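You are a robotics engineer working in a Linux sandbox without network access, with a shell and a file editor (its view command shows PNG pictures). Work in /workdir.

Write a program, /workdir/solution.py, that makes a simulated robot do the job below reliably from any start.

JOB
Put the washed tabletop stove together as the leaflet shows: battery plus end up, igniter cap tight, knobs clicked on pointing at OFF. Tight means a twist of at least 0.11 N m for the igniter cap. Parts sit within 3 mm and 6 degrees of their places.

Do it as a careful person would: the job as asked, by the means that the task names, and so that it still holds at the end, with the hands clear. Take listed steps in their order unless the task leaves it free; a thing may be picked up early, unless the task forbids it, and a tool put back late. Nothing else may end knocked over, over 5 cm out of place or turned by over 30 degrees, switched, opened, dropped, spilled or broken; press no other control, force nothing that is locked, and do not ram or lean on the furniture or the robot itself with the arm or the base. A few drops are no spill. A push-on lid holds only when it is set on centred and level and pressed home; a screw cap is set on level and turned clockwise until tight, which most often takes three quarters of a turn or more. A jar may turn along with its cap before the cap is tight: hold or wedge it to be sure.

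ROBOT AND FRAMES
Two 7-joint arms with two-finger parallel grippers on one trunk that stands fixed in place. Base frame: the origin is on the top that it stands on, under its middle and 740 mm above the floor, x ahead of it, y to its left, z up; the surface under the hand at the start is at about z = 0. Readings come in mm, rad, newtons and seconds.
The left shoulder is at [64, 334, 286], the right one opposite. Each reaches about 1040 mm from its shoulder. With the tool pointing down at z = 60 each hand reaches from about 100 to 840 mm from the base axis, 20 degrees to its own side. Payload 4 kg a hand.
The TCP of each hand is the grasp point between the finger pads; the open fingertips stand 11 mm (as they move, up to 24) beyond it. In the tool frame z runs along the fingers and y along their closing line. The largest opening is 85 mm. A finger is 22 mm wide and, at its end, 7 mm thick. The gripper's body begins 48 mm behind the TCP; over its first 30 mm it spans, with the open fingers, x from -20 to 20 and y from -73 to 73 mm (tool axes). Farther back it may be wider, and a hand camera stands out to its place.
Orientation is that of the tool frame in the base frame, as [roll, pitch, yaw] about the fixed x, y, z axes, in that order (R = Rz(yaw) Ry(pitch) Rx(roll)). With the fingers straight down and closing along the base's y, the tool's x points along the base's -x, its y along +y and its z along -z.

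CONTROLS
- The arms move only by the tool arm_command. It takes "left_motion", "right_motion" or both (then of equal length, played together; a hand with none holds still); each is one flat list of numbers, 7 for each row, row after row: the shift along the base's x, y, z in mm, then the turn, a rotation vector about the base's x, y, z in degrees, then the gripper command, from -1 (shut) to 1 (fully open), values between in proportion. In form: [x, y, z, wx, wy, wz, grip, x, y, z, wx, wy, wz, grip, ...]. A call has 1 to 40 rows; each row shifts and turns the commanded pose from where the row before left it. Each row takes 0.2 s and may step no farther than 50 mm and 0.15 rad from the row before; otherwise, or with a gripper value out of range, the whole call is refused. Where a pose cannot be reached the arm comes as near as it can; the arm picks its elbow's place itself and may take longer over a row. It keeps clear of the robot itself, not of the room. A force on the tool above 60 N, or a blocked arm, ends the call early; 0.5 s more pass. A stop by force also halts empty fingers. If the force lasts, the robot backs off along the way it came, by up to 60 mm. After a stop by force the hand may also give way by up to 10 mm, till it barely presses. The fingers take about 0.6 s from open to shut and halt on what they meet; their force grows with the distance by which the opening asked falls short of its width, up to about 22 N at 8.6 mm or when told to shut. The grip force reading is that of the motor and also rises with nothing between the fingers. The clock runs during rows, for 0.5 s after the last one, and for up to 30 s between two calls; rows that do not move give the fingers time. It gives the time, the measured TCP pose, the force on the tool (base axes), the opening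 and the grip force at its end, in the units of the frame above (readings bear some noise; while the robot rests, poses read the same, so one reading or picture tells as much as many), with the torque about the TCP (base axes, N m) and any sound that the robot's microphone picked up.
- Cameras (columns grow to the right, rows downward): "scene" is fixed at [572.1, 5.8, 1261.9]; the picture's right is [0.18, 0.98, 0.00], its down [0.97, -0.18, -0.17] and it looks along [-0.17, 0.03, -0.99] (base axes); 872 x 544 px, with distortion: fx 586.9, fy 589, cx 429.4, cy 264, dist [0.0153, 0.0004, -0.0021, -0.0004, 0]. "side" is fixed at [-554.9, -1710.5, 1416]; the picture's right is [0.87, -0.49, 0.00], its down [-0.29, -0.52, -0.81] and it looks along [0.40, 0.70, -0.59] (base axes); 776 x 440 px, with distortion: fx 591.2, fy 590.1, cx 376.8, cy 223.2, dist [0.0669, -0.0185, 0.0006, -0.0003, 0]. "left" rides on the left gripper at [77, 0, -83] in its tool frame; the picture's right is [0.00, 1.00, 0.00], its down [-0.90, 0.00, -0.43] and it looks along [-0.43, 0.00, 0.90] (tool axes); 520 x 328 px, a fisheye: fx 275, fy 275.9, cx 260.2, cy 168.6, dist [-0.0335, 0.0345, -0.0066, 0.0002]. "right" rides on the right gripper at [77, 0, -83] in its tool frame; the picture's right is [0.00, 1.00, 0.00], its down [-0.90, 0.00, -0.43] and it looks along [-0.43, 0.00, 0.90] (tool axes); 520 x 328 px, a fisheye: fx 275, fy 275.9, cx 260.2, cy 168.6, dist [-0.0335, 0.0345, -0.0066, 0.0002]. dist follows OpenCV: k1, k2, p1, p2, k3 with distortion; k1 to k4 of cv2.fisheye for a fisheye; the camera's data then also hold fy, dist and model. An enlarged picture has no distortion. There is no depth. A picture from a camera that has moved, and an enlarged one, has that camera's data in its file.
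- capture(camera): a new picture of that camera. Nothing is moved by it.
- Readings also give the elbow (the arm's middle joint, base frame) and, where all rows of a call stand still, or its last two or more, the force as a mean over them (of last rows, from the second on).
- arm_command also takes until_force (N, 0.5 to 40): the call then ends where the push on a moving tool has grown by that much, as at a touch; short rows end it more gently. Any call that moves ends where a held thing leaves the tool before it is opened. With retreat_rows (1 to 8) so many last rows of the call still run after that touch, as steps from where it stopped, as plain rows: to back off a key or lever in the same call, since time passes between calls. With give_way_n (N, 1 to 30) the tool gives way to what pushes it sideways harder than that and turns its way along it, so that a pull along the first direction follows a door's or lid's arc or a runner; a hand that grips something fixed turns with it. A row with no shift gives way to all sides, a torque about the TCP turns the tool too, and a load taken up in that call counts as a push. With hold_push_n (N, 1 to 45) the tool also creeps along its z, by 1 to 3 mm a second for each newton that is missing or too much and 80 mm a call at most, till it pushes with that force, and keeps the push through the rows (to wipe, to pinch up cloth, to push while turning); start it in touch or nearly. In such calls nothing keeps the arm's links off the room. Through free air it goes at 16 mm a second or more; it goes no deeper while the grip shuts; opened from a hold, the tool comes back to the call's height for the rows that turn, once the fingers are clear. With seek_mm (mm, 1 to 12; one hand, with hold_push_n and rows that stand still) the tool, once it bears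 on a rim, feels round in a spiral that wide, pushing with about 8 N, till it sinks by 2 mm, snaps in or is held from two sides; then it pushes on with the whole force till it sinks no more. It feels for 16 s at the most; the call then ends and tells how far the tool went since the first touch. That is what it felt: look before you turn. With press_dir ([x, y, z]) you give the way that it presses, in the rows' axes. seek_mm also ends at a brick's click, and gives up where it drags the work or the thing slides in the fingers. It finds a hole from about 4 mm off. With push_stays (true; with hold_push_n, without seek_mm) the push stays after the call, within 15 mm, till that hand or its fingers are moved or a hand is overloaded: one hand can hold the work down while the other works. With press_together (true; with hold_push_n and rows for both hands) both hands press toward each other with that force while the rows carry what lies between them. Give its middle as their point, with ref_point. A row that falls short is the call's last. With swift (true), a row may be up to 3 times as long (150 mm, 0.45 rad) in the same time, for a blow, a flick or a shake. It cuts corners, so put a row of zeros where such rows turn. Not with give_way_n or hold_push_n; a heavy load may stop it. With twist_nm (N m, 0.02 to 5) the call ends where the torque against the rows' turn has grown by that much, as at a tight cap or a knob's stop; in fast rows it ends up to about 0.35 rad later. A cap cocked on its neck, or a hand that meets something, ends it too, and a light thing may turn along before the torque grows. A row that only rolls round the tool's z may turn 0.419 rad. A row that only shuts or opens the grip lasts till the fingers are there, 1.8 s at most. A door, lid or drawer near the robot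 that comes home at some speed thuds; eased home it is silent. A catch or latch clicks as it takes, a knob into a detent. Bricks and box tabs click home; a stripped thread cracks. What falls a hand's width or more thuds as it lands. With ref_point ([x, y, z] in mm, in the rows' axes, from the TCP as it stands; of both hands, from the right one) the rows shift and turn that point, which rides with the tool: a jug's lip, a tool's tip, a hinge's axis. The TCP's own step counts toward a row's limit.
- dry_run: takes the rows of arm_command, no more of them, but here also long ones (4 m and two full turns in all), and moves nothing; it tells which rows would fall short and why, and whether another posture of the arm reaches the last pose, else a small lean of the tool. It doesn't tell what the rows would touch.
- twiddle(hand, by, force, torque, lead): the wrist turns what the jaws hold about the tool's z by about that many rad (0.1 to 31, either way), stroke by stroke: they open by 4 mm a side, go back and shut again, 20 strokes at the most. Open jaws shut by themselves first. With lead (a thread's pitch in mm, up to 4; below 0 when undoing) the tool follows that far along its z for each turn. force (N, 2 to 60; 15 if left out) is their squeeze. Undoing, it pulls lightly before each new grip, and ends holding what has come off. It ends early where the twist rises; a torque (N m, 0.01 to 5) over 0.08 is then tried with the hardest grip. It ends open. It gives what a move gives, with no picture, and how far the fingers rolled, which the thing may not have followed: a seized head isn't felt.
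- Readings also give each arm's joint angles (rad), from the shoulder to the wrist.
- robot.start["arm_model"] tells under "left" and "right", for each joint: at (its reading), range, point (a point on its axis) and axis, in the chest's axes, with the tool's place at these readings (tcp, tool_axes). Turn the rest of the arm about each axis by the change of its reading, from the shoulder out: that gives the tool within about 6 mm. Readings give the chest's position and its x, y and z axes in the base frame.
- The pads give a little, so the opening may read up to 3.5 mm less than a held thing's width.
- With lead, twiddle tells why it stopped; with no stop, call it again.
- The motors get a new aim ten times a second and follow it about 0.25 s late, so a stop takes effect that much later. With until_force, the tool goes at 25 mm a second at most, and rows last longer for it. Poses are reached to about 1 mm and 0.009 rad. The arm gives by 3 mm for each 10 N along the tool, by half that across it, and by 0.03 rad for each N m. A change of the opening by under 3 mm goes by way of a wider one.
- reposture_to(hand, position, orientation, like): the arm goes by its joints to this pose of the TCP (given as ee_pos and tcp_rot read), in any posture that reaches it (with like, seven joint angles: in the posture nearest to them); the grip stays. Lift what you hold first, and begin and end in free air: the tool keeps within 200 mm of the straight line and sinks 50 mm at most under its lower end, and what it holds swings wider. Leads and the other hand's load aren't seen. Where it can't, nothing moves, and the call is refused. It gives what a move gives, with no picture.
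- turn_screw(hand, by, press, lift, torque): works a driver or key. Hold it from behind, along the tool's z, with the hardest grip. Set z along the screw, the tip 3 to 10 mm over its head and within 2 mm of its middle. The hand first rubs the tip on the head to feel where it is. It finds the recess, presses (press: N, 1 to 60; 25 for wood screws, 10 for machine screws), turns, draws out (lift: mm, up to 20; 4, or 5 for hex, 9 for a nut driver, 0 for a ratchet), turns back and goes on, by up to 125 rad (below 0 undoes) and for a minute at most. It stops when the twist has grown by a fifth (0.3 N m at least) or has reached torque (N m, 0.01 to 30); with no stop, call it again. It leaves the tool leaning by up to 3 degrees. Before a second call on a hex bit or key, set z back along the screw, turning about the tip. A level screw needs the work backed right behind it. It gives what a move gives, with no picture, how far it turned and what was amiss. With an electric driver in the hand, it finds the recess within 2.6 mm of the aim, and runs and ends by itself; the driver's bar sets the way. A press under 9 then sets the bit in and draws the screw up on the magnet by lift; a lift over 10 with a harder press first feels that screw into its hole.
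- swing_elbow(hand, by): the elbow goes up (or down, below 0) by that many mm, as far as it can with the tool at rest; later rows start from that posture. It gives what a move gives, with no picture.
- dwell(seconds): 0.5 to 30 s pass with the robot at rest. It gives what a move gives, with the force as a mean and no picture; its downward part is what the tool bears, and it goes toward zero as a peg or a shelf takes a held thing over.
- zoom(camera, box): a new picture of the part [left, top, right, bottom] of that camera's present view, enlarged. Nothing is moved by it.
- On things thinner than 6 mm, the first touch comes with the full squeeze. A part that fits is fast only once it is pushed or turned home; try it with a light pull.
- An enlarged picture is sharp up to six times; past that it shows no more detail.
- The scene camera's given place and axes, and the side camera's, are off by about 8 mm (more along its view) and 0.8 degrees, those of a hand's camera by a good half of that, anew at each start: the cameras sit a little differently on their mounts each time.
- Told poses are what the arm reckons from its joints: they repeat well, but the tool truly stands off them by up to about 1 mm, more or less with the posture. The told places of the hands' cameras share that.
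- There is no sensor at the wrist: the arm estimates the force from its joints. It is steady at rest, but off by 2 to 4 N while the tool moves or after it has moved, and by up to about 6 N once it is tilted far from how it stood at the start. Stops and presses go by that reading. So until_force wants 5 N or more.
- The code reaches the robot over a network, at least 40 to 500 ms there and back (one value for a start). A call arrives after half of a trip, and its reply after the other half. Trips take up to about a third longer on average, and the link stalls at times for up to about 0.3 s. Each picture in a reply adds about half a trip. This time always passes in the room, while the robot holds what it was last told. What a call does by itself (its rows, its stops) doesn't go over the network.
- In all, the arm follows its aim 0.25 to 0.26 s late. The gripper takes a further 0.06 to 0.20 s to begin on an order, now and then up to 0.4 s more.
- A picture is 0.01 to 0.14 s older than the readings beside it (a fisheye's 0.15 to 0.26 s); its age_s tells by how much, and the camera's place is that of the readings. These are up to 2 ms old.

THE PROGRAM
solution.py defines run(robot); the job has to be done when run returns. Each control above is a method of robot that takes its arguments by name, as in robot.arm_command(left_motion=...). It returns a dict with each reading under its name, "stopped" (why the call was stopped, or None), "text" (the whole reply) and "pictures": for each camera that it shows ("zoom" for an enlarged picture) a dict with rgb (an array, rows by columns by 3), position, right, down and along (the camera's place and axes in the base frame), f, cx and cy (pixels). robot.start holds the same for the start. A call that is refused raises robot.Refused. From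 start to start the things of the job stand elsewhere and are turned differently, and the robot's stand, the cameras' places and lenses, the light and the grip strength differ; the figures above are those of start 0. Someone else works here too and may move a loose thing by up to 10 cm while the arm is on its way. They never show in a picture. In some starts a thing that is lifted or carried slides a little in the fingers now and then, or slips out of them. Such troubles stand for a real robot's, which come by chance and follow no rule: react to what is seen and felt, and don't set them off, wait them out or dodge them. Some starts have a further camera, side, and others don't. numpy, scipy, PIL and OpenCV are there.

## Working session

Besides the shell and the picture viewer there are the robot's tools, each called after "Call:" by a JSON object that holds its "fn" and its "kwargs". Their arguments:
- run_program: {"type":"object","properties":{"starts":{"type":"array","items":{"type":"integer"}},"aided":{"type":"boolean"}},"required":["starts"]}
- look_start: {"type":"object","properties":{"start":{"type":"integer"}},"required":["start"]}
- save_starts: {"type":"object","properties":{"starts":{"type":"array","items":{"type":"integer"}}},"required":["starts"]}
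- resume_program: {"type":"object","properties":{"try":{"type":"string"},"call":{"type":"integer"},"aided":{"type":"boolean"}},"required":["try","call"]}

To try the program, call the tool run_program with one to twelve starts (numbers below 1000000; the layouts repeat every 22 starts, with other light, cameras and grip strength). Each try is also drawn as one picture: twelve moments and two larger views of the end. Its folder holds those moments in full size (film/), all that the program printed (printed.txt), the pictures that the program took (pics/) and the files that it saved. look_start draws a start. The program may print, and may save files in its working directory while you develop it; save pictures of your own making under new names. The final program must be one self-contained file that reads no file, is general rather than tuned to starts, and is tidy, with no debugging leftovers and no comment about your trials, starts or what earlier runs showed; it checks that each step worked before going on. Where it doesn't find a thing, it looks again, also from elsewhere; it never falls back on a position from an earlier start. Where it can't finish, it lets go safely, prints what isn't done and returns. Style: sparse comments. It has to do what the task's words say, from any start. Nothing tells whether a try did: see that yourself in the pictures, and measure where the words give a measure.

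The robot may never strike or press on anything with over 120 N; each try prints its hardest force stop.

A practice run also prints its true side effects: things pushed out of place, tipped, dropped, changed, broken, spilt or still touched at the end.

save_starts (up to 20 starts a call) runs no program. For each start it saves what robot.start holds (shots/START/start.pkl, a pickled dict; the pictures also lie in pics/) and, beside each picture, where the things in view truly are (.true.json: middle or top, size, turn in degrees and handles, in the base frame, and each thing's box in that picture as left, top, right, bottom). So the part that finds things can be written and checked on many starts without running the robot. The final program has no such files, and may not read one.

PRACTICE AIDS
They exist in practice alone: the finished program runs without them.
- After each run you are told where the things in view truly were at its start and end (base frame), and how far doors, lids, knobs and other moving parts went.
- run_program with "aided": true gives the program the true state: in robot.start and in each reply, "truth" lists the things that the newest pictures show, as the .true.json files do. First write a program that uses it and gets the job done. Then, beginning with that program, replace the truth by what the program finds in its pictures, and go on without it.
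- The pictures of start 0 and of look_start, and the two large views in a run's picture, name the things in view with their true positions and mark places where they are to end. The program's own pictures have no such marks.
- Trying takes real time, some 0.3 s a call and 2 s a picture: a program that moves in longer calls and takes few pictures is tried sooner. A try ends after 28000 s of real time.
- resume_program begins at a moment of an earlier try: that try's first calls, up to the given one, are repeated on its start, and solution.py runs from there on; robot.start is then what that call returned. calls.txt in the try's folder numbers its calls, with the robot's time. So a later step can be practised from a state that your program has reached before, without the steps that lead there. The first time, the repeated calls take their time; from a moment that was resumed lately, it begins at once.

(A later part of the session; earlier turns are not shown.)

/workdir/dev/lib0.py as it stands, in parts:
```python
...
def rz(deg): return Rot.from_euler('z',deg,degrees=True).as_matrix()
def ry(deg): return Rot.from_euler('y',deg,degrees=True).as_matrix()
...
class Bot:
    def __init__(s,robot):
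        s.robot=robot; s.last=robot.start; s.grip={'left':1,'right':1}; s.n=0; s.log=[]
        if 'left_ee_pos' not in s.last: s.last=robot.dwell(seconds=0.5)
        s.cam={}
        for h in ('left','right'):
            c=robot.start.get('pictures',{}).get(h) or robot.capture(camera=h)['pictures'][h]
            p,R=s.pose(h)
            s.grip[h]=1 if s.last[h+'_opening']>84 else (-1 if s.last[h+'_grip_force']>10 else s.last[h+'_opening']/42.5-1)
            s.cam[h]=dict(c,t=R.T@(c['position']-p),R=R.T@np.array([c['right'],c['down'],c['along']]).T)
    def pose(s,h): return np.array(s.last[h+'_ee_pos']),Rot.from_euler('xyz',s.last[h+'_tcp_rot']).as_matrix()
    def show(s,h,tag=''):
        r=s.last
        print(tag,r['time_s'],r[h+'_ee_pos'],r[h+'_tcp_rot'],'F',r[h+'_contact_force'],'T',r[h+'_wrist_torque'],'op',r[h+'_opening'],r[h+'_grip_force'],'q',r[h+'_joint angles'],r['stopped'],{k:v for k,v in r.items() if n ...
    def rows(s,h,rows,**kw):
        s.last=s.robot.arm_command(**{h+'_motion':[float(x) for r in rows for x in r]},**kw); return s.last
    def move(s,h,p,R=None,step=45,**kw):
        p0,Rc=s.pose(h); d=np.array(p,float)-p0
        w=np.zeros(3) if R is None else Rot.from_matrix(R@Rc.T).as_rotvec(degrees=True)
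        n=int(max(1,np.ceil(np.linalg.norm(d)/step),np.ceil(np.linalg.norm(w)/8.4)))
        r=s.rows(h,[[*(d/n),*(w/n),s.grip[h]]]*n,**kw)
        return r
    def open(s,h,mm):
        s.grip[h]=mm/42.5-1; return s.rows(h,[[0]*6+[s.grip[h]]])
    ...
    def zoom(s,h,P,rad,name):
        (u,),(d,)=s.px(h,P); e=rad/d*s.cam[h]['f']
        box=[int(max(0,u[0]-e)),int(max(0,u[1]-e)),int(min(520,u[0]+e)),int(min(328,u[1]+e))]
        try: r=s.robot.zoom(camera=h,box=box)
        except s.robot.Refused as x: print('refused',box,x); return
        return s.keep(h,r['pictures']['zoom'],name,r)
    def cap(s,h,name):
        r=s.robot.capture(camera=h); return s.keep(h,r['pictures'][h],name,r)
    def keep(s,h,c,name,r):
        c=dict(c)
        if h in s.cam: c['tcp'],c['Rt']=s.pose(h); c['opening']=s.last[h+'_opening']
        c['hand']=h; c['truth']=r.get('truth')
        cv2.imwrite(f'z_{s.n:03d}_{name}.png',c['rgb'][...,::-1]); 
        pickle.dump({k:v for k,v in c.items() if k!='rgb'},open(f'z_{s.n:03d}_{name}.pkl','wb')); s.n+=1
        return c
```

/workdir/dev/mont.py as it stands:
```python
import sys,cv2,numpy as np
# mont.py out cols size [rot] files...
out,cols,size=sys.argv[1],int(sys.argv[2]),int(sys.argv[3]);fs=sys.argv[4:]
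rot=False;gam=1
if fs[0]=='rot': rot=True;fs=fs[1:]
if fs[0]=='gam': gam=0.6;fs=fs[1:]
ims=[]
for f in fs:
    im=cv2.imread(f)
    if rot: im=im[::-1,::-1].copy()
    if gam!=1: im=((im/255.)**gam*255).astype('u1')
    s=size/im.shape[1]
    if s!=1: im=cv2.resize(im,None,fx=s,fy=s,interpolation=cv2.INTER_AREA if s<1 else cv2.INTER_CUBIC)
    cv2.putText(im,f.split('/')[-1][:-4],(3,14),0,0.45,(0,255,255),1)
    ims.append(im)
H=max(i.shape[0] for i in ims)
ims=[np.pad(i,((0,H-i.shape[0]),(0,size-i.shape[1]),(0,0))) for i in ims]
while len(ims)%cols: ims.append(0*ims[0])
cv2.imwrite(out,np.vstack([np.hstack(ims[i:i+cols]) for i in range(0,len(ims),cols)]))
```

```bash
cd /workdir; cat >> dev/lib0.py <<'E'
SH={'left':np.array([60,330,285.8]),'right':np.array([60,-330,285.8])}
SG={'left':np.array([-1,1,1,1,1,1,1]),'right':np.array([1,1,-1,1,-1,1,-1])}
L1,L2,L3=420.8,314.3,309.5
def tool(head,lean=0): return rz(head)@ry(-lean)@np.diag([1.,-1,-1])
def wrap(a): return (a+np.pi)%(2*np.pi)-np.pi
def ik(h,p,R):
    w=np.asarray(p)-L3*R[:,2]-SH[h]; d=np.linalg.norm(w)
    c4=np.arccos(np.clip((d*d-L1*L1-L2*L2)/(2*L1*L2),-1,1)); c1=np.arctan2(w[1],w[0])
    c2=np.arctan2(np.hypot(w[0],w[1]),w[2])-np.arctan2(L2*np.sin(c4),L1+L2*np.cos(c4))
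    M=(rz(np.degrees(c1))@ry(np.degrees(c2+c4))).T@R@rz(180)
    c5=np.arctan(M[1,2]/(M[0,2]+1e-12)); M=rz(-np.degrees(c5))@M
    c6=np.arctan2(M[0,2],M[2,2]); c7=np.arctan2(M[1,0],M[1,1])
    return np.array([c1,c2,0,c4,c5,c6,c7])*SG[h]
def repo(b,h,p,R):
    q=ik(h,p,R)
    try:
        b.last=b.robot.reposture_to(hand=h,position=[float(x) for x in p],orientation=Rot.from_matrix(R).as_euler('xyz').tolist(),like=q.tolist())
        b.show(h,'repo %s'%q.round(2)); return True
    except b.robot.Refused as e: print('REFUSED',h,p,q.round(2),e); return False
def az(h,p): return np.degrees(np.arctan2(p[1]-SH[h][1],p[0]-SH[h][0]))
E
cat > dev/e2.py <<'E'
def run(robot):
    b=Bot(robot)
    repo(b,'left',[-220,430,200],tool(60))
    repo(b,'right',[-220,-430,200],tool(-60))
    b.cap('scene','scene'); b.cap('side','side')
    r=robot.zoom(camera='scene',box=[180,150,420,390]); b.keep('scene',r['pictures']['zoom'],'sz',r); print(r['text'],r['pictures']['zoom']['rgb'].shape)
    h='right'
    repo(b,h,[400,-330,130],tool(0))
    for hd in (80,160,80,0,-80,-160,0):
        b.move(h,[400,-330,130],tool(hd)); b.show(h,'turn%d'%hd)
    for p in ([400,0,130],[250,200,130],[400,0,130],[345,-330,130],[345,-330,70],[345,-330,130]):
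        b.move(h,p,tool(0)); b.show(h,'mv %s'%ik(h,p,tool(0)).round(2))
    for i in range(6):
        b.rows(h,[[0.3,0,0,0,0,0.2,1]]); b.show(h,'small')
    for i in range(3):
        b.rows(h,[[0,0,0,0,0,0,1]]*3); b.show(h,'still')
    P=np.array([117,-451,25.]); R=tool(az(h,P)+180+15,26)
    if repo(b,h,P-R[:,2]*60,R):
        b.zoom(h,[117,-451,9],45,'near'); b.cap('side','side')
        print(robot.dry_run(right_motion=list(R[:,2]*60)+[0,0,0,1])['text'])
        b.move(h,P,R,step=15); b.show(h,'down'); b.cap(h,'near'); b.move(h,P+[0,0,100],R); b.show(h,'up')
    repo(b,h,[-220,-430,200],tool(-60))
    h='left'
    repo(b,h,[400,330,200],tool(0))
    S=np.array([329,124,0.]); A=rz(-89)
    B=S+A@[-110,35,62]
    for hd in (-160,-80,0,80,140):
        repo(b,h,B+[0,0,75],tool(hd)); b.zoom(h,B,45,'cal'); b.zoom(h,B,150,'calw')
    for op in (85,50,20,0):
        b.open(h,op); b.show(h,'open%d'%op); p,R=b.pose(h); b.zoom(h,p,65,'fing')
    b.open(h,85)
    for nm,P,rad in (('sup',[429,459,30],90),('pan',[443,646,8],75)):
        P=np.array(P)
        for hd in (-90,0,180):
            repo(b,h,[P[0],P[1],110],tool(hd)); b.zoom(h,P,rad,nm)
        repo(b,h,[P[0]+115,P[1],110],tool(0))
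        b.move(h,[P[0]+115,P[1],60],tool(0,-25)); b.zoom(h,P,rad,nm+'s')
        b.move(h,[P[0]+115,P[1],120],tool(0,0))
E
cat dev/lib0.py dev/e2.py > solution.py
```

```text
(no output)
```

Call:
{"fn": "run_program", "kwargs": {"starts": [0], "aided": true}}

```text
start 0: the program ran to its end; ended at 218 s after 81 calls; force stops 0; side effects: none; picture: runs/006_start0/film.png
truly, at the start (base frame, mm): tabletop stove middle [329.0, 124.0, 46.0], turned -89.0 degrees; drip pan middle [242.0, 618.0, 8.0], turned 3.0 degrees; burner head middle [122.0, -79.0, 13.0], turned -179.0 degrees; flame ring middle [454.0, -165.0, 7.0], turned 64.0 degrees; burner cap middle [330.0, -150.0, 6.0], turned -83.0 degrees; pan support middle [194.0, 444.0, 30.0], turned -81.0 degrees; knob bezel middle [117.0, -451.0, 5.0], turned -170.0 degrees; drip pan middle [443.0, 646.0, 8.0], turned -113.0 degrees; burner head middle [192.0, -236.0, 13.0], turned 89.0 degrees; flame ring middle [367.0, -248.0, 7.0], turned -84.0 degrees; burner cap middle [470.0, -256.0, 6.0], turned -82.0 degrees; pan support middle [429.0, 459.0, 30.0], turned 84.0 degrees; knob bezel middle [441.0, -443.0, 5.0], turned -64.0 degrees; wok ring middle [621.0, -205.0, 20.0], turned 10.0 degrees; battery middle [438.0, -340.0, 25.0], turned -166.0 degrees; stove knob middle [256.0, -351.0, 14.0], turned 25.0 degrees
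truly, at the end (base frame, mm): tabletop stove middle [329.0, 124.0, 46.0], turned -89.0 degrees; drip pan middle [242.0, 618.0, 8.0], turned 3.0 degrees; burner head middle [122.0, -79.0, 13.0], turned -179.0 degrees; flame ring middle [454.0, -165.0, 7.0], turned 64.0 degrees; burner cap middle [330.0, -150.0, 6.0], turned -83.0 degrees; pan support middle [194.0, 444.0, 30.0], turned -81.0 degrees; knob bezel middle [117.0, -451.0, 5.0], turned -170.0 degrees; drip pan middle [443.0, 646.0, 8.0], turned -113.0 degrees; burner head middle [192.0, -236.0, 13.0], turned 89.0 degrees; flame ring middle [367.0, -248.0, 7.0], turned -84.0 degrees; burner cap middle [470.0, -256.0, 6.0], turned -82.0 degrees; pan support middle [429.0, 459.0, 30.0], turned 84.0 degrees; knob bezel middle [441.0, -443.0, 5.0], turned -64.0 degrees; wok ring middle [621.0, -205.0, 20.0], turned 10.0 degrees; battery middle [438.0, -340.0, 25.0], turned -166.0 degrees; stove knob middle [256.0, -351.0, 14.0], turned 25.0 degrees
 [-0.1, 0.8, 1.9] T [-0.14, 0.19, 0.08] op 85.2 0.0 q [0.354, 0.283, 0.059, 2.175, -0.019, 0.684, -2.726] None {}
open85 137.7 [362.5, 234.9, 136.9] [3.138, 0.0, 2.444] F [-0.2, 0.6, 1.9] T [-0.12, 0.15, 0.08] op 85.2 0.0 q [0.354, 0.283, 0.059, 2.175, -0.019, 0.684, -2.724] None {}
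open50 138.9 [362.5, 234.9, 136.9] [3.138, 0.0, 2.444] F [-0.2, 0.8, 1.8] T [-0.12, 0.18, 0.12] op 50.4 0.1 q [0.354, 0.283, 0.059, 2.175, -0.019, 0.684, -2.724] None {}
open20 140.2 [362.5, 234.9, 136.9] [3.138, 0.0, 2.444] F [-0.4, 1.0, 1.7] T [-0.15, 0.09, 0.08] op 20.4 0.0 q [0.354, 0.283, 0.059, 2.175, -0.019, 0.684, -2.724] None {}
open0 141.3 [362.5, 234.9, 136.8] [3.138, 0.0, 2.444] F [-0.3, 1.1, 1.6] T [-0.16, 0.11, 0.11] op 0.0 16.2 q [0.354, 0.283, 0.059, 2.175, -0.019, 0.684, -2.724] None {}
repo [-0.34  0.47  0.    1.98  0.    0.69  1.91] 156.8 [429.2, 459.0, 110.3] [-3.14, -0.002, -1.566] F [-0.8, 1.1, 0.0] T [-0.21, -0.19, 0.04] op 85.2 0.0 q [-0.379, 0.469, -0.051, 1.977, 0.033, 0.695, 1.874] None {}
repo [-0.34  0.47  0.    1.98  0.    0.69  0.34] 162.1 [428.8, 459.2, 109.6] [3.138, -0.002, 0.0] F [-0.4, -0.2, 1.4] T [0.23, 0.01, 0.03] op 85.2 0.1 q [-0.328, 0.469, 0.023, 1.981, -0.023, 0.693, 0.365] None {}
repo [-0.34  0.47  0.    1.98  0.    0.69 -2.81] 171.9 [428.9, 459.3, 109.7] [-3.141, 0.0, 3.138] F [0.8, 0.6, 1.0] T [0.03, 0.08, 0.03] op 85.2 0.1 q [-0.316, 0.468, 0.033, 1.981, -0.023, 0.693, -2.775] None {}
repo [-0.26  0.66  0.    1.6   0.    0.89  0.26] 181.5 [543.6, 459.4, 109.6] [-3.138, 0.002, 0.005] F [-0.1, -0.5, 0.4] T [0.24, -0.04, 0.1] op 85.2 0.0 q [-0.269, 0.66, -0.012, 1.597, 0.016, 0.885, 0.244] None {}
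repo [-0.69  0.65  0.    1.61  0.    0.88  2.26] 190.4 [442.9, 645.9, 110.0] [3.141, -0.002, -1.567] F [1.1, -0.5, 1.2] T [0.03, 0.24, -0.03] op 85.2 0.1 q [-0.695, 0.651, -0.002, 1.613, 0.0, 0.878, 2.26] None {}
repo [-0.69  0.65  0.    1.61  0.    0.88  0.69] 195.8 [443.0, 646.4, 110.1] [3.138, 0.0, -0.003] F [0.5, 0.2, 0.8] T [0.07, 0.18, -0.03] op 85.2 0.2 q [-0.682, 0.651, 0.021, 1.613, -0.019, 0.88, 0.714] None {}
repo [-0.69  0.65  0.    1.61  0.    0.88 -2.45] 205.6 [443.2, 646.2, 109.8] [3.141, 0.002, 3.141] F [-0.2, 0.3, -0.1] T [0.05, 0.03, 0.11] op 85.2 0.1 q [-0.67, 0.649, 0.037, 1.616, -0.03, 0.874, -2.424] None {}
repo [-0.57  0.84  0.    1.22  0.    1.08  0.57] 215.1 [557.8, 646.1, 109.9] [3.141, -0.002, 0.002] F [0.1, 0.2, 0.9] T [0.05, -0.01, 0.06] op 85.2 0.1 q [-0.572, 0.836, -0.007, 1.225, 0.005, 1.079, 0.562] None {}
```

```bash
cd /workdir; d=$(ls -d runs/* | tail -1); echo $d; sed -e 's/ F \[.*\] op/ op/' $d/printed.txt | cut -c1-260 | head -42
```

```text
runs/006_start0
repo [-2.8   0.12  0.    2.12  0.    0.91  1.75] 12.6 [-219.3, 430.0, 199.9] [-3.14, 0.0, 1.046] op 85.2 0.1 q [-2.733, 0.115, 0.079, 2.122, -0.012, 0.902, 1.772] None {}
repo [-2.8   0.12 -0.    2.12 -0.    0.91  1.75] 25.5 [-220.2, -430.0, 200.2] [3.142, 0.0, -1.047] op 85.2 0.2 q [-2.707, 0.117, 0.106, 2.119, -0.017, 0.906, 1.777] None {}
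2.28 times; it has an f, cx and cy of its own (545, 872, 3)
repo [ 0.    0.34 -0.    2.11 -0.    0.69  0.  ] 33.8 [400.2, -329.9, 130.0] [3.14, -0.001, -0.002] op 85.2 0.2 q [-0.017, 0.34, -0.019, 2.115, 0.012, 0.684, -0.012] None {}
turn80 36.4 [400.1, -330.2, 129.9] [-3.138, -0.002, 1.402] op 85.2 0.0 q [-0.304, 0.374, -0.382, 2.1, 0.208, 0.705, 1.189] None {}
turn160 39.0 [399.7, -330.0, 130.2] [3.138, 0.002, 2.793] op 85.2 0.1 q [-0.562, 0.445, -0.735, 2.098, 0.435, 0.749, 2.342] None {}
turn80 41.5 [400.1, -330.0, 129.7] [-3.14, 0.0, 1.386] op 85.2 0.1 q [-0.281, 0.37, -0.354, 2.101, 0.195, 0.703, 1.183] None {}
turn0 44.1 [399.7, -330.1, 130.3] [-3.141, -0.002, 0.009] op 85.2 0.0 q [-0.007, 0.339, -0.003, 2.115, 0.0, 0.686, 0.012] None {}
turn-80 46.6 [399.8, -330.3, 129.8] [-3.141, 0.007, -1.405] op 85.2 0.1 q [0.267, 0.347, 0.351, 2.124, -0.192, 0.702, -1.19] None {}
turn-160 49.2 [400.0, -330.3, 130.1] [3.135, -0.007, -2.787] op 85.2 0.1 q [0.546, 0.401, 0.724, 2.124, -0.389, 0.757, -2.358] None {}
turn0 53.8 [400.6, -329.6, 130.0] [3.141, -0.002, 0.0] op 85.2 0.0 q [0.0, 0.34, 0.002, 2.114, 0.0, 0.686, 0.002] None {}
mv [ 0.77  0.58 -0.    1.68 -0.    0.89 -0.77] 55.9 [398.6, 0.2, 130.0] [3.14, -0.002, 0.002] op 85.2 0.0 q [0.744, 0.578, -0.042, 1.677, 0.031, 0.887, -0.796] None {}
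mv [ 1.23  0.75 -0.    1.32 -0.    1.06 -1.23] 57.7 [249.9, 200.2, 129.8] [-3.14, 0.003, 0.0] op 85.2 0.2 q [1.203, 0.756, -0.035, 1.321, 0.023, 1.063, -1.239] None {}
mv [ 0.77  0.58 -0.    1.68 -0.    0.89 -0.77] 59.4 [400.5, -1.4, 130.3] [-3.133, 0.009, 0.002] op 85.2 0.1 q [0.726, 0.579, -0.047, 1.676, 0.017, 0.888, -0.773] None {}
mv [ 0.    0.24 -0.    2.27 -0.    0.63  0.  ] 62.4 [346.0, -328.8, 130.1] [3.136, -0.009, -0.003] op 85.2 0.2 q [0.028, 0.237, 0.028, 2.279, -0.002, 0.616, -0.002] None {}
mv [ 0.    0.41 -0.    2.35 -0.    0.38  0.  ] 64.1 [344.1, -331.1, 70.1] [3.138, 0.0, -0.003] op 85.2 0.1 q [0.012, 0.41, 0.021, 2.353, -0.014, 0.379, 0.017] None {}
mv [ 0.    0.24 -0.    2.27 -0.    0.63  0.  ] 65.2 [345.5, -330.0, 130.7] [-3.136, -0.002, 0.005] op 85.2 0.1 q [0.003, 0.241, 0.016, 2.272, -0.014, 0.628, 0.028] None {}
small 65.9 [345.3, -330.1, 130.4] [-3.136, 0.0, 0.005] op 85.2 0.0 q [0.003, 0.241, 0.016, 2.272, -0.016, 0.628, 0.028] None {}
small 66.7 [346.3, -330.0, 130.5] [-3.136, 0.0, 0.005] op 85.2 0.0 q [0.002, 0.244, 0.016, 2.269, -0.016, 0.63, 0.03] None {}
small 67.5 [346.3, -330.0, 130.4] [-3.136, 0.0, 0.014] op 85.2 0.1 q [0.0, 0.244, 0.014, 2.269, -0.014, 0.628, 0.038] None {}
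small 68.2 [346.3, -330.0, 130.4] [-3.136, 0.0, 0.014] op 85.2 0.0 q [0.0, 0.244, 0.014, 2.269, -0.014, 0.628, 0.037] None {}
small 69.0 [346.9, -330.3, 130.0] [-3.137, 0.002, 0.022] op 85.2 0.1 q [-0.002, 0.246, 0.012, 2.267, -0.014, 0.63, 0.045] None {}
small 69.8 [346.9, -330.3, 130.3] [-3.137, 0.0, 0.022] op 85.2 0.1 q [0.0, 0.244, 0.012, 2.267, -0.014, 0.63, 0.045] None {}
still 70.9 [346.9, -330.3, 130.2] [-3.137, 0.0, 0.022] op 85.2 0.1 q [0.0, 0.244, 0.012, 2.267, -0.014, 0.63, 0.045] None {}
still 72.1 [346.9, -330.3, 130.2] [-3.137, 0.0, 0.022] op 85.2 0.1 q [0.0, 0.244, 0.012, 2.267, -0.014, 0.63, 0.045] None {}
still 73.2 [346.9, -330.3, 130.2] [-3.137, 0.0, 0.022] op 85.2 0.1 q [0.0, 0.244, 0.012, 2.267, -0.014, 0.63, 0.045] None {}
repo [-0.99  0.49 -0.    2.34  0.08  0.76 -3.09] 82.9 [134.4, -471.5, 79.1] [3.138, -0.456, 2.272] op 85.2 0.1 q [-0.941, 0.492, 0.07, 2.344, 0.038, 0.759, -3.035] None {}
every row is in reach
down 84.7 [116.7, -450.6, 25.2] [-3.138, -0.452, 2.271] op 85.2 0.1 q [-0.864, 0.663, 0.183, 2.461, -0.082, 0.475, -2.894] None {}
up 86.0 [117.1, -450.5, 125.2] [-3.14, -0.447, 2.271] op 85.2 0.1 q [-0.665, 0.316, 0.417, 2.393, -0.038, 0.895, -2.89] None {}
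repo [-2.8   0.12 -0.    2.12 -0.    0.91  1.75] 100.1 [-219.8, -429.8, 200.1] [-3.14, 0.0, -1.047] op 85.2 0.0 q [-2.705, 0.117, 0.108, 2.119, -0.016, 0.908, 1.777] None {}
repo [-0.    0.21  0.    2.    0.    0.93 -0.  ] 110.0 [400.0, 329.8, 200.4] [3.14, 0.0, 0.0] op 85.2 0.2 q [-0.035, 0.211, -0.037, 1.998, 0.007, 0.932, -0.003] None {}
repo [0.31 0.28 0.   2.17 0.   0.69 2.49] 117.9 [362.3, 234.8, 136.3] [3.141, 0.002, -2.791] op 85.2 0.0 q [0.269, 0.286, -0.04, 2.173, 0.019, 0.682, 2.468] None {}
repo [0.31 0.28 0.   2.17 0.   0.69 1.09] 122.8 [362.2, 234.4, 137.0] [3.142, 0.002, -1.393] op 85.2 0.2 q [0.298, 0.284, -0.005, 2.171, 0.005, 0.686, 1.086] None {}
repo [ 0.31  0.28  0.    2.17  0.    0.69 -0.31] 127.8 [362.3, 234.8, 136.6] [3.138, 0.0, -0.002] op 85.2 0.1 q [0.319, 0.283, 0.024, 2.175, -0.014, 0.682, -0.281] None {}
repo [ 0.31  0.28  0.    2.17  0.    0.69 -1.7 ] 132.8 [362.1, 234.8, 137.0] [3.138, 0.0, 1.395] op 85.2 0.1 q [0.33, 0.281, 0.035, 2.176, -0.016, 0.681, -1.677] None {}
repo [ 0.31  0.28  0.    2.17  0.    0.69 -2.75] 136.7 [362.4, 234.8, 136.9] [3.138, 0.0, 2.445] op 85.2 0.0 q [0.354, 0.283, 0.059, 2.175, -0.019, 0.684, -2.726] None {}
open85 137.7 [362.5, 234.9, 136.9] [3.138, 0.0, 2.444] op 85.2 0.0 q [0.354, 0.283, 0.059, 2.175, -0.019, 0.684, -2.724] None {}
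open50 138.9 [362.5, 234.9, 136.9] [3.138, 0.0, 2.444] op 50.4 0.1 q [0.354, 0.283, 0.059, 2.175, -0.019, 0.684, -2.724] None {}
open20 140.2 [362.5, 234.9, 136.9] [3.138, 0.0, 2.444] op 20.4 0.0 q [0.354, 0.283, 0.059, 2.175, -0.019, 0.684, -2.724] None {}
open0 141.3 [362.5, 234.9, 136.8] [3.138, 0.0, 2.444] op 0.0 16.2 q [0.354, 0.283, 0.059, 2.175, -0.019, 0.684, -2.724] None {}
repo [-0.34  0.47  0.    1.98  0.    0.69  1.91] 156.8 [429.2, 459.0, 110.3] [-3.14, -0.002, -1.566] op 85.2 0.0 q [-0.379, 0.469, -0.051, 1.977, 0.033, 0.695, 1.874] None {}
```

```bash
cd /workdir; d=runs/006_start0; ls $d/*.png | xargs -n1 basename | tr '\n' ' '; python3 dev/mont.py pics/m.png 4 480 rot gam $d/z_*_fing.png $d/z_*_sup*.png $d/z_*_pan*.png; python3 dev/mont.py pics/m2.png 2 872 $d/z_000*.png $d/z_002*.png
```

```text
film.png z_000_scene.png z_001_side.png z_002_sz.png z_003_near.png z_004_side.png z_005_near.png z_006_cal.png z_007_calw.png z_008_cal.png z_009_calw.png z_010_cal.png z_011_calw.png z_012_cal.png z_013_calw.png z_014_cal.png z_015_calw.png z_016_fing.png z_017_fing.png z_018_fing.png z_019_fing.png z_020_sup.png z_021_sup.png z_022_sup.png z_023_sups.png z_024_pan.png z_025_pan.png z_026_pan.png z_027_pans.png 
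```

View /workdir/pics/m.png

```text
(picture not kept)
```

View /workdir/pics/m2.png

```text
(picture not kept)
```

```bash
cd /workdir; cat > dev/meas.py <<'E'
import numpy as np,cv2,pickle,glob
from scipy.spatial.transform import Rotation as Rot
np.set_printoptions(precision=2,suppress=True,linewidth=170)
def rz(d): return Rot.from_euler('z',d,degrees=True).as_matrix()
class V:
    def __init__(s,f):
        f=glob.glob(f+'*.png')[0][:-4]
        d=pickle.load(open(f+'.pkl','rb')); s.d=d; s.name=f
        s.rgb=cv2.imread(f+'.png')[...,::-1].copy(); s.C=d['position']; s.R=np.array([d['right'],d['down'],d['along']]).T
        s.f=d['f']; s.c=np.array([d['cx'],d['cy']]); s.Rt=d.get('Rt',np.eye(3))
        s.im=cv2.GaussianBlur(np.log(s.rgb.astype('f4')+12),(0,0),0.8)
    def pose(s,cal):
        return s.C+s.Rt@cal[:3], Rot.from_rotvec(s.Rt@cal[3:6],degrees=True).as_matrix()@s.R
    def proj(s,P,cal):
        C,R=s.pose(cal); q=(P-C)@R; return q[:,:2]/q[:,2:]*s.f*(1+(cal[6] if len(cal)>6 else 0)/100)+s.c
    def ray(s,u,cal):
        C,R=s.pose(cal); d=R@np.r_[(np.array(u)-s.c)/s.f,1]; return C,d/np.linalg.norm(d)
def circ(c,r,z,cam=None,side=0,n=48,half=70):
    a=np.linspace(0,2*np.pi,n,endpoint=False)
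    if side: a=np.arctan2(cam[1]-c[1],cam[0]-c[0])+(0 if side>0 else np.pi)+np.radians(np.linspace(-half,half,n//2))
    return np.c_[c[0]+r*np.cos(a),c[1]+r*np.sin(a),z+0*a,-np.sin(a),np.cos(a),0*a]
def line(a,b,n=10):
    a=np.array(a,float);b=np.array(b,float);t=np.linspace(0,1,n)[:,None]
    return np.c_[a+(b-a)*t,(b-a)/np.linalg.norm(b-a)+0*t]
def sil(c,r,z0,z1,cam,n=6):
    d=np.hypot(cam[0]-c[0],cam[1]-c[1]);a=np.arctan2(cam[1]-c[1],cam[0]-c[0]);b=np.arccos(min(1,r/d))
    return np.vstack([line([c[0]+r*np.cos(t),c[1]+r*np.sin(t),z0],[c[0]+r*np.cos(t),c[1]+r*np.sin(t),z1],n) for t in (a-b,a+b)])
CAL=['cx','cy','cz','rx','ry','rz','df']
def pix(v,model,p):
    cal=np.array([p.get(k,0) for k in CAL]);A=rz(p['yaw']);t=np.array([p['x'],p['y'],p['z']])
    E=model(p,A.T@(v.pose(cal)[0]-t));P=E[:,:3]@A.T+t
    u=v.proj(P,cal);T=v.proj(P+.1*E[:,3:]@A.T,cal)-u;T/=np.linalg.norm(T,axis=1)[:,None]+1e-12
    return u,T[:,::-1]*[1,-1]
def fit(views,model,p,free,ranges=(12,8,5,3,2.5,2.5),verbose=True):
    p=dict(p);p0=dict(p);ks=list(free)
    for k in ks: p.setdefault(k,0);p0.setdefault(k,0)
    for rg in ranges:
        Js=[];rs=[];ws=[];ids=[]
        for i,v in enumerate(views):
            u,n=pix(v,model,p);s=np.arange(-rg-1,rg+1.01,.5)
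            q=(u[:,None]+n[:,None]*s[None,:,None]).astype('f4')
            pr=cv2.remap(v.im,q[...,0],q[...,1],cv2.INTER_CUBIC,borderMode=cv2.BORDER_REPLICATE)
            g=np.linalg.norm(pr[:,2:]-pr[:,:-2],axis=2);s=s[1:-1]
            pk=(g[:,1:-1]>=g[:,:-2])&(g[:,1:-1]>g[:,2:])
            sc=pk*np.minimum(g[:,1:-1],.25)*np.exp(-(s[1:-1]/rg)**2);j=sc.argmax(1)+1;I=np.arange(len(j))
            a,b,c=g[I,j-1],g[I,j],g[I,j+1];r=s[j]+.25*np.clip((a-c)/(a-2*b+c-1e-9),-1,1)
            w=np.clip(sc.max(1)/.08,0,1)**2*((u>3).all(1)&(u<np.array(v.rgb.shape[1::-1])-4).all(1))
            J=np.array([((pix(v,model,{**p,k:p[k]+.01})[0]-u)*n).sum(1)/.01 for k in ks]).T
            Js.append(J);rs.append(r);ws.append(w);ids.append(0*j+i)
        J=np.vstack(Js);r=np.concatenate(rs);w=np.concatenate(ws);ids=np.concatenate(ids);d=np.zeros(len(ks))
        pr=np.array([1/free[k]**2 for k in ks]);off=np.array([p0[k]-p[k] for k in ks])
        for it in range(8):
            e=r-J@d;W=w/(1+(e/max(.6,rg*.6**it))**2)**2
            H=J.T@(J*W[:,None])+np.diag(pr);d=np.linalg.solve(H,J.T@(W*r)+pr*off)
        for k,x in zip(ks,d): p[k]+=x
    e=r-J@d
    if verbose:
        print(' '.join('%s=%.2f(%.2f)'%(k,p[k],s) for k,s in zip(ks,np.sqrt(np.diag(np.linalg.inv(H))))))
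        print('  rms',np.array([np.sqrt((W*e*e)[ids==i].sum()/W[ids==i].sum()) for i in range(len(views))]),'inl',np.array([(w*(abs(e)<1))[ids==i].sum()/w[ids==i].sum() for i in range(len(views))]))
    return p
def draw(views,model,p,out='pics/m.png',cols=3,k=1.2):
    ims=[]
    for v in views:
        im=cv2.resize(((v.rgb/255.)**.6*255).astype('u1'),None,fx=k,fy=k,interpolation=cv2.INTER_CUBIC)
        for u in pix(v,model,p)[0]:
            if abs(u).max()<3000: cv2.circle(im,tuple(np.round(((u+.5)*k-.5)*16).astype(int).tolist()),12,(0,255,0),-1,cv2.LINE_AA,4)
        ims.append(im[::-1,::-1,::-1])
    while len(ims)%cols: ims.append(0*ims[0])
    cv2.imwrite(out,np.vstack([np.hstack(ims[i:i+cols]) for i in range(0,len(ims),cols)]))
def tri(obs,cal):
    A=np.zeros((3,3));b=np.zeros(3)
    for v,u in obs:
        C,d=v.ray(u,cal);M=np.eye(3)-np.outer(d,d);A+=M;b+=M@C
    return np.linalg.solve(A,b)
def onz(v,u,z,cal):
    C,d=v.ray(u,cal);return C+d*(z-C[2])/d[2]
E
cat > dev/m1.py <<'E'
from meas import *
vs=[V('runs/006_start0/z_%03d'%i) for i in (6,8,10,12,14)]
obs=[]
for v in vs:
    im=v.im; m=(im[...,1]-im[...,2])>.5
    y,x=np.nonzero(m); obs.append((v,(x.mean(),y.mean()))); print(x.mean(),y.mean(),v.f,v.c,v.Rt.T@(v.C-v.d['tcp']),Rot.from_matrix(v.Rt.T@v.R).as_euler('zyx',degrees=True))
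print(tri(obs,np.zeros(6)))
def model(p,cam):
    c=(0,0)
    return np.vstack([circ(c,p['jr'],p['jz']),sil(c,p['jR'],p['bz']+2,p['jz']-4,cam),circ(c,p['br'],p['bz']),circ(c,p['bR'],0,cam,1)])
P=tri(obs,np.zeros(6))
p=dict(x=P[0],y=P[1],z=P[2]-15,yaw=-89,jr=5.7,jR=7.5,jz=26,br=27,bR=28,bz=4)
p=fit(vs,model,p,dict(x=3,y=3,z=5,cx=4,cy=4,bz=1,jz=3),ranges=(30,25,20,12))
p=fit(vs,model,p,dict(x=3,y=3,z=5,cx=4,cy=4,bz=1,jz=3,jr=1,jR=1,br=2,bR=2))
draw(vs,model,p)
E
PYTHONPATH=dev python3 dev/m1.py
```

```text
Traceback (most recent call last):
  File "/workdir/dev/m1.py", line 1, in <module>
    from meas import *
  File "/workdir/dev/meas.py", line 1, in <module>
    import numpy as np,cv2,pickle,glob
ModuleNotFoundError: No module named 'cv2'
```

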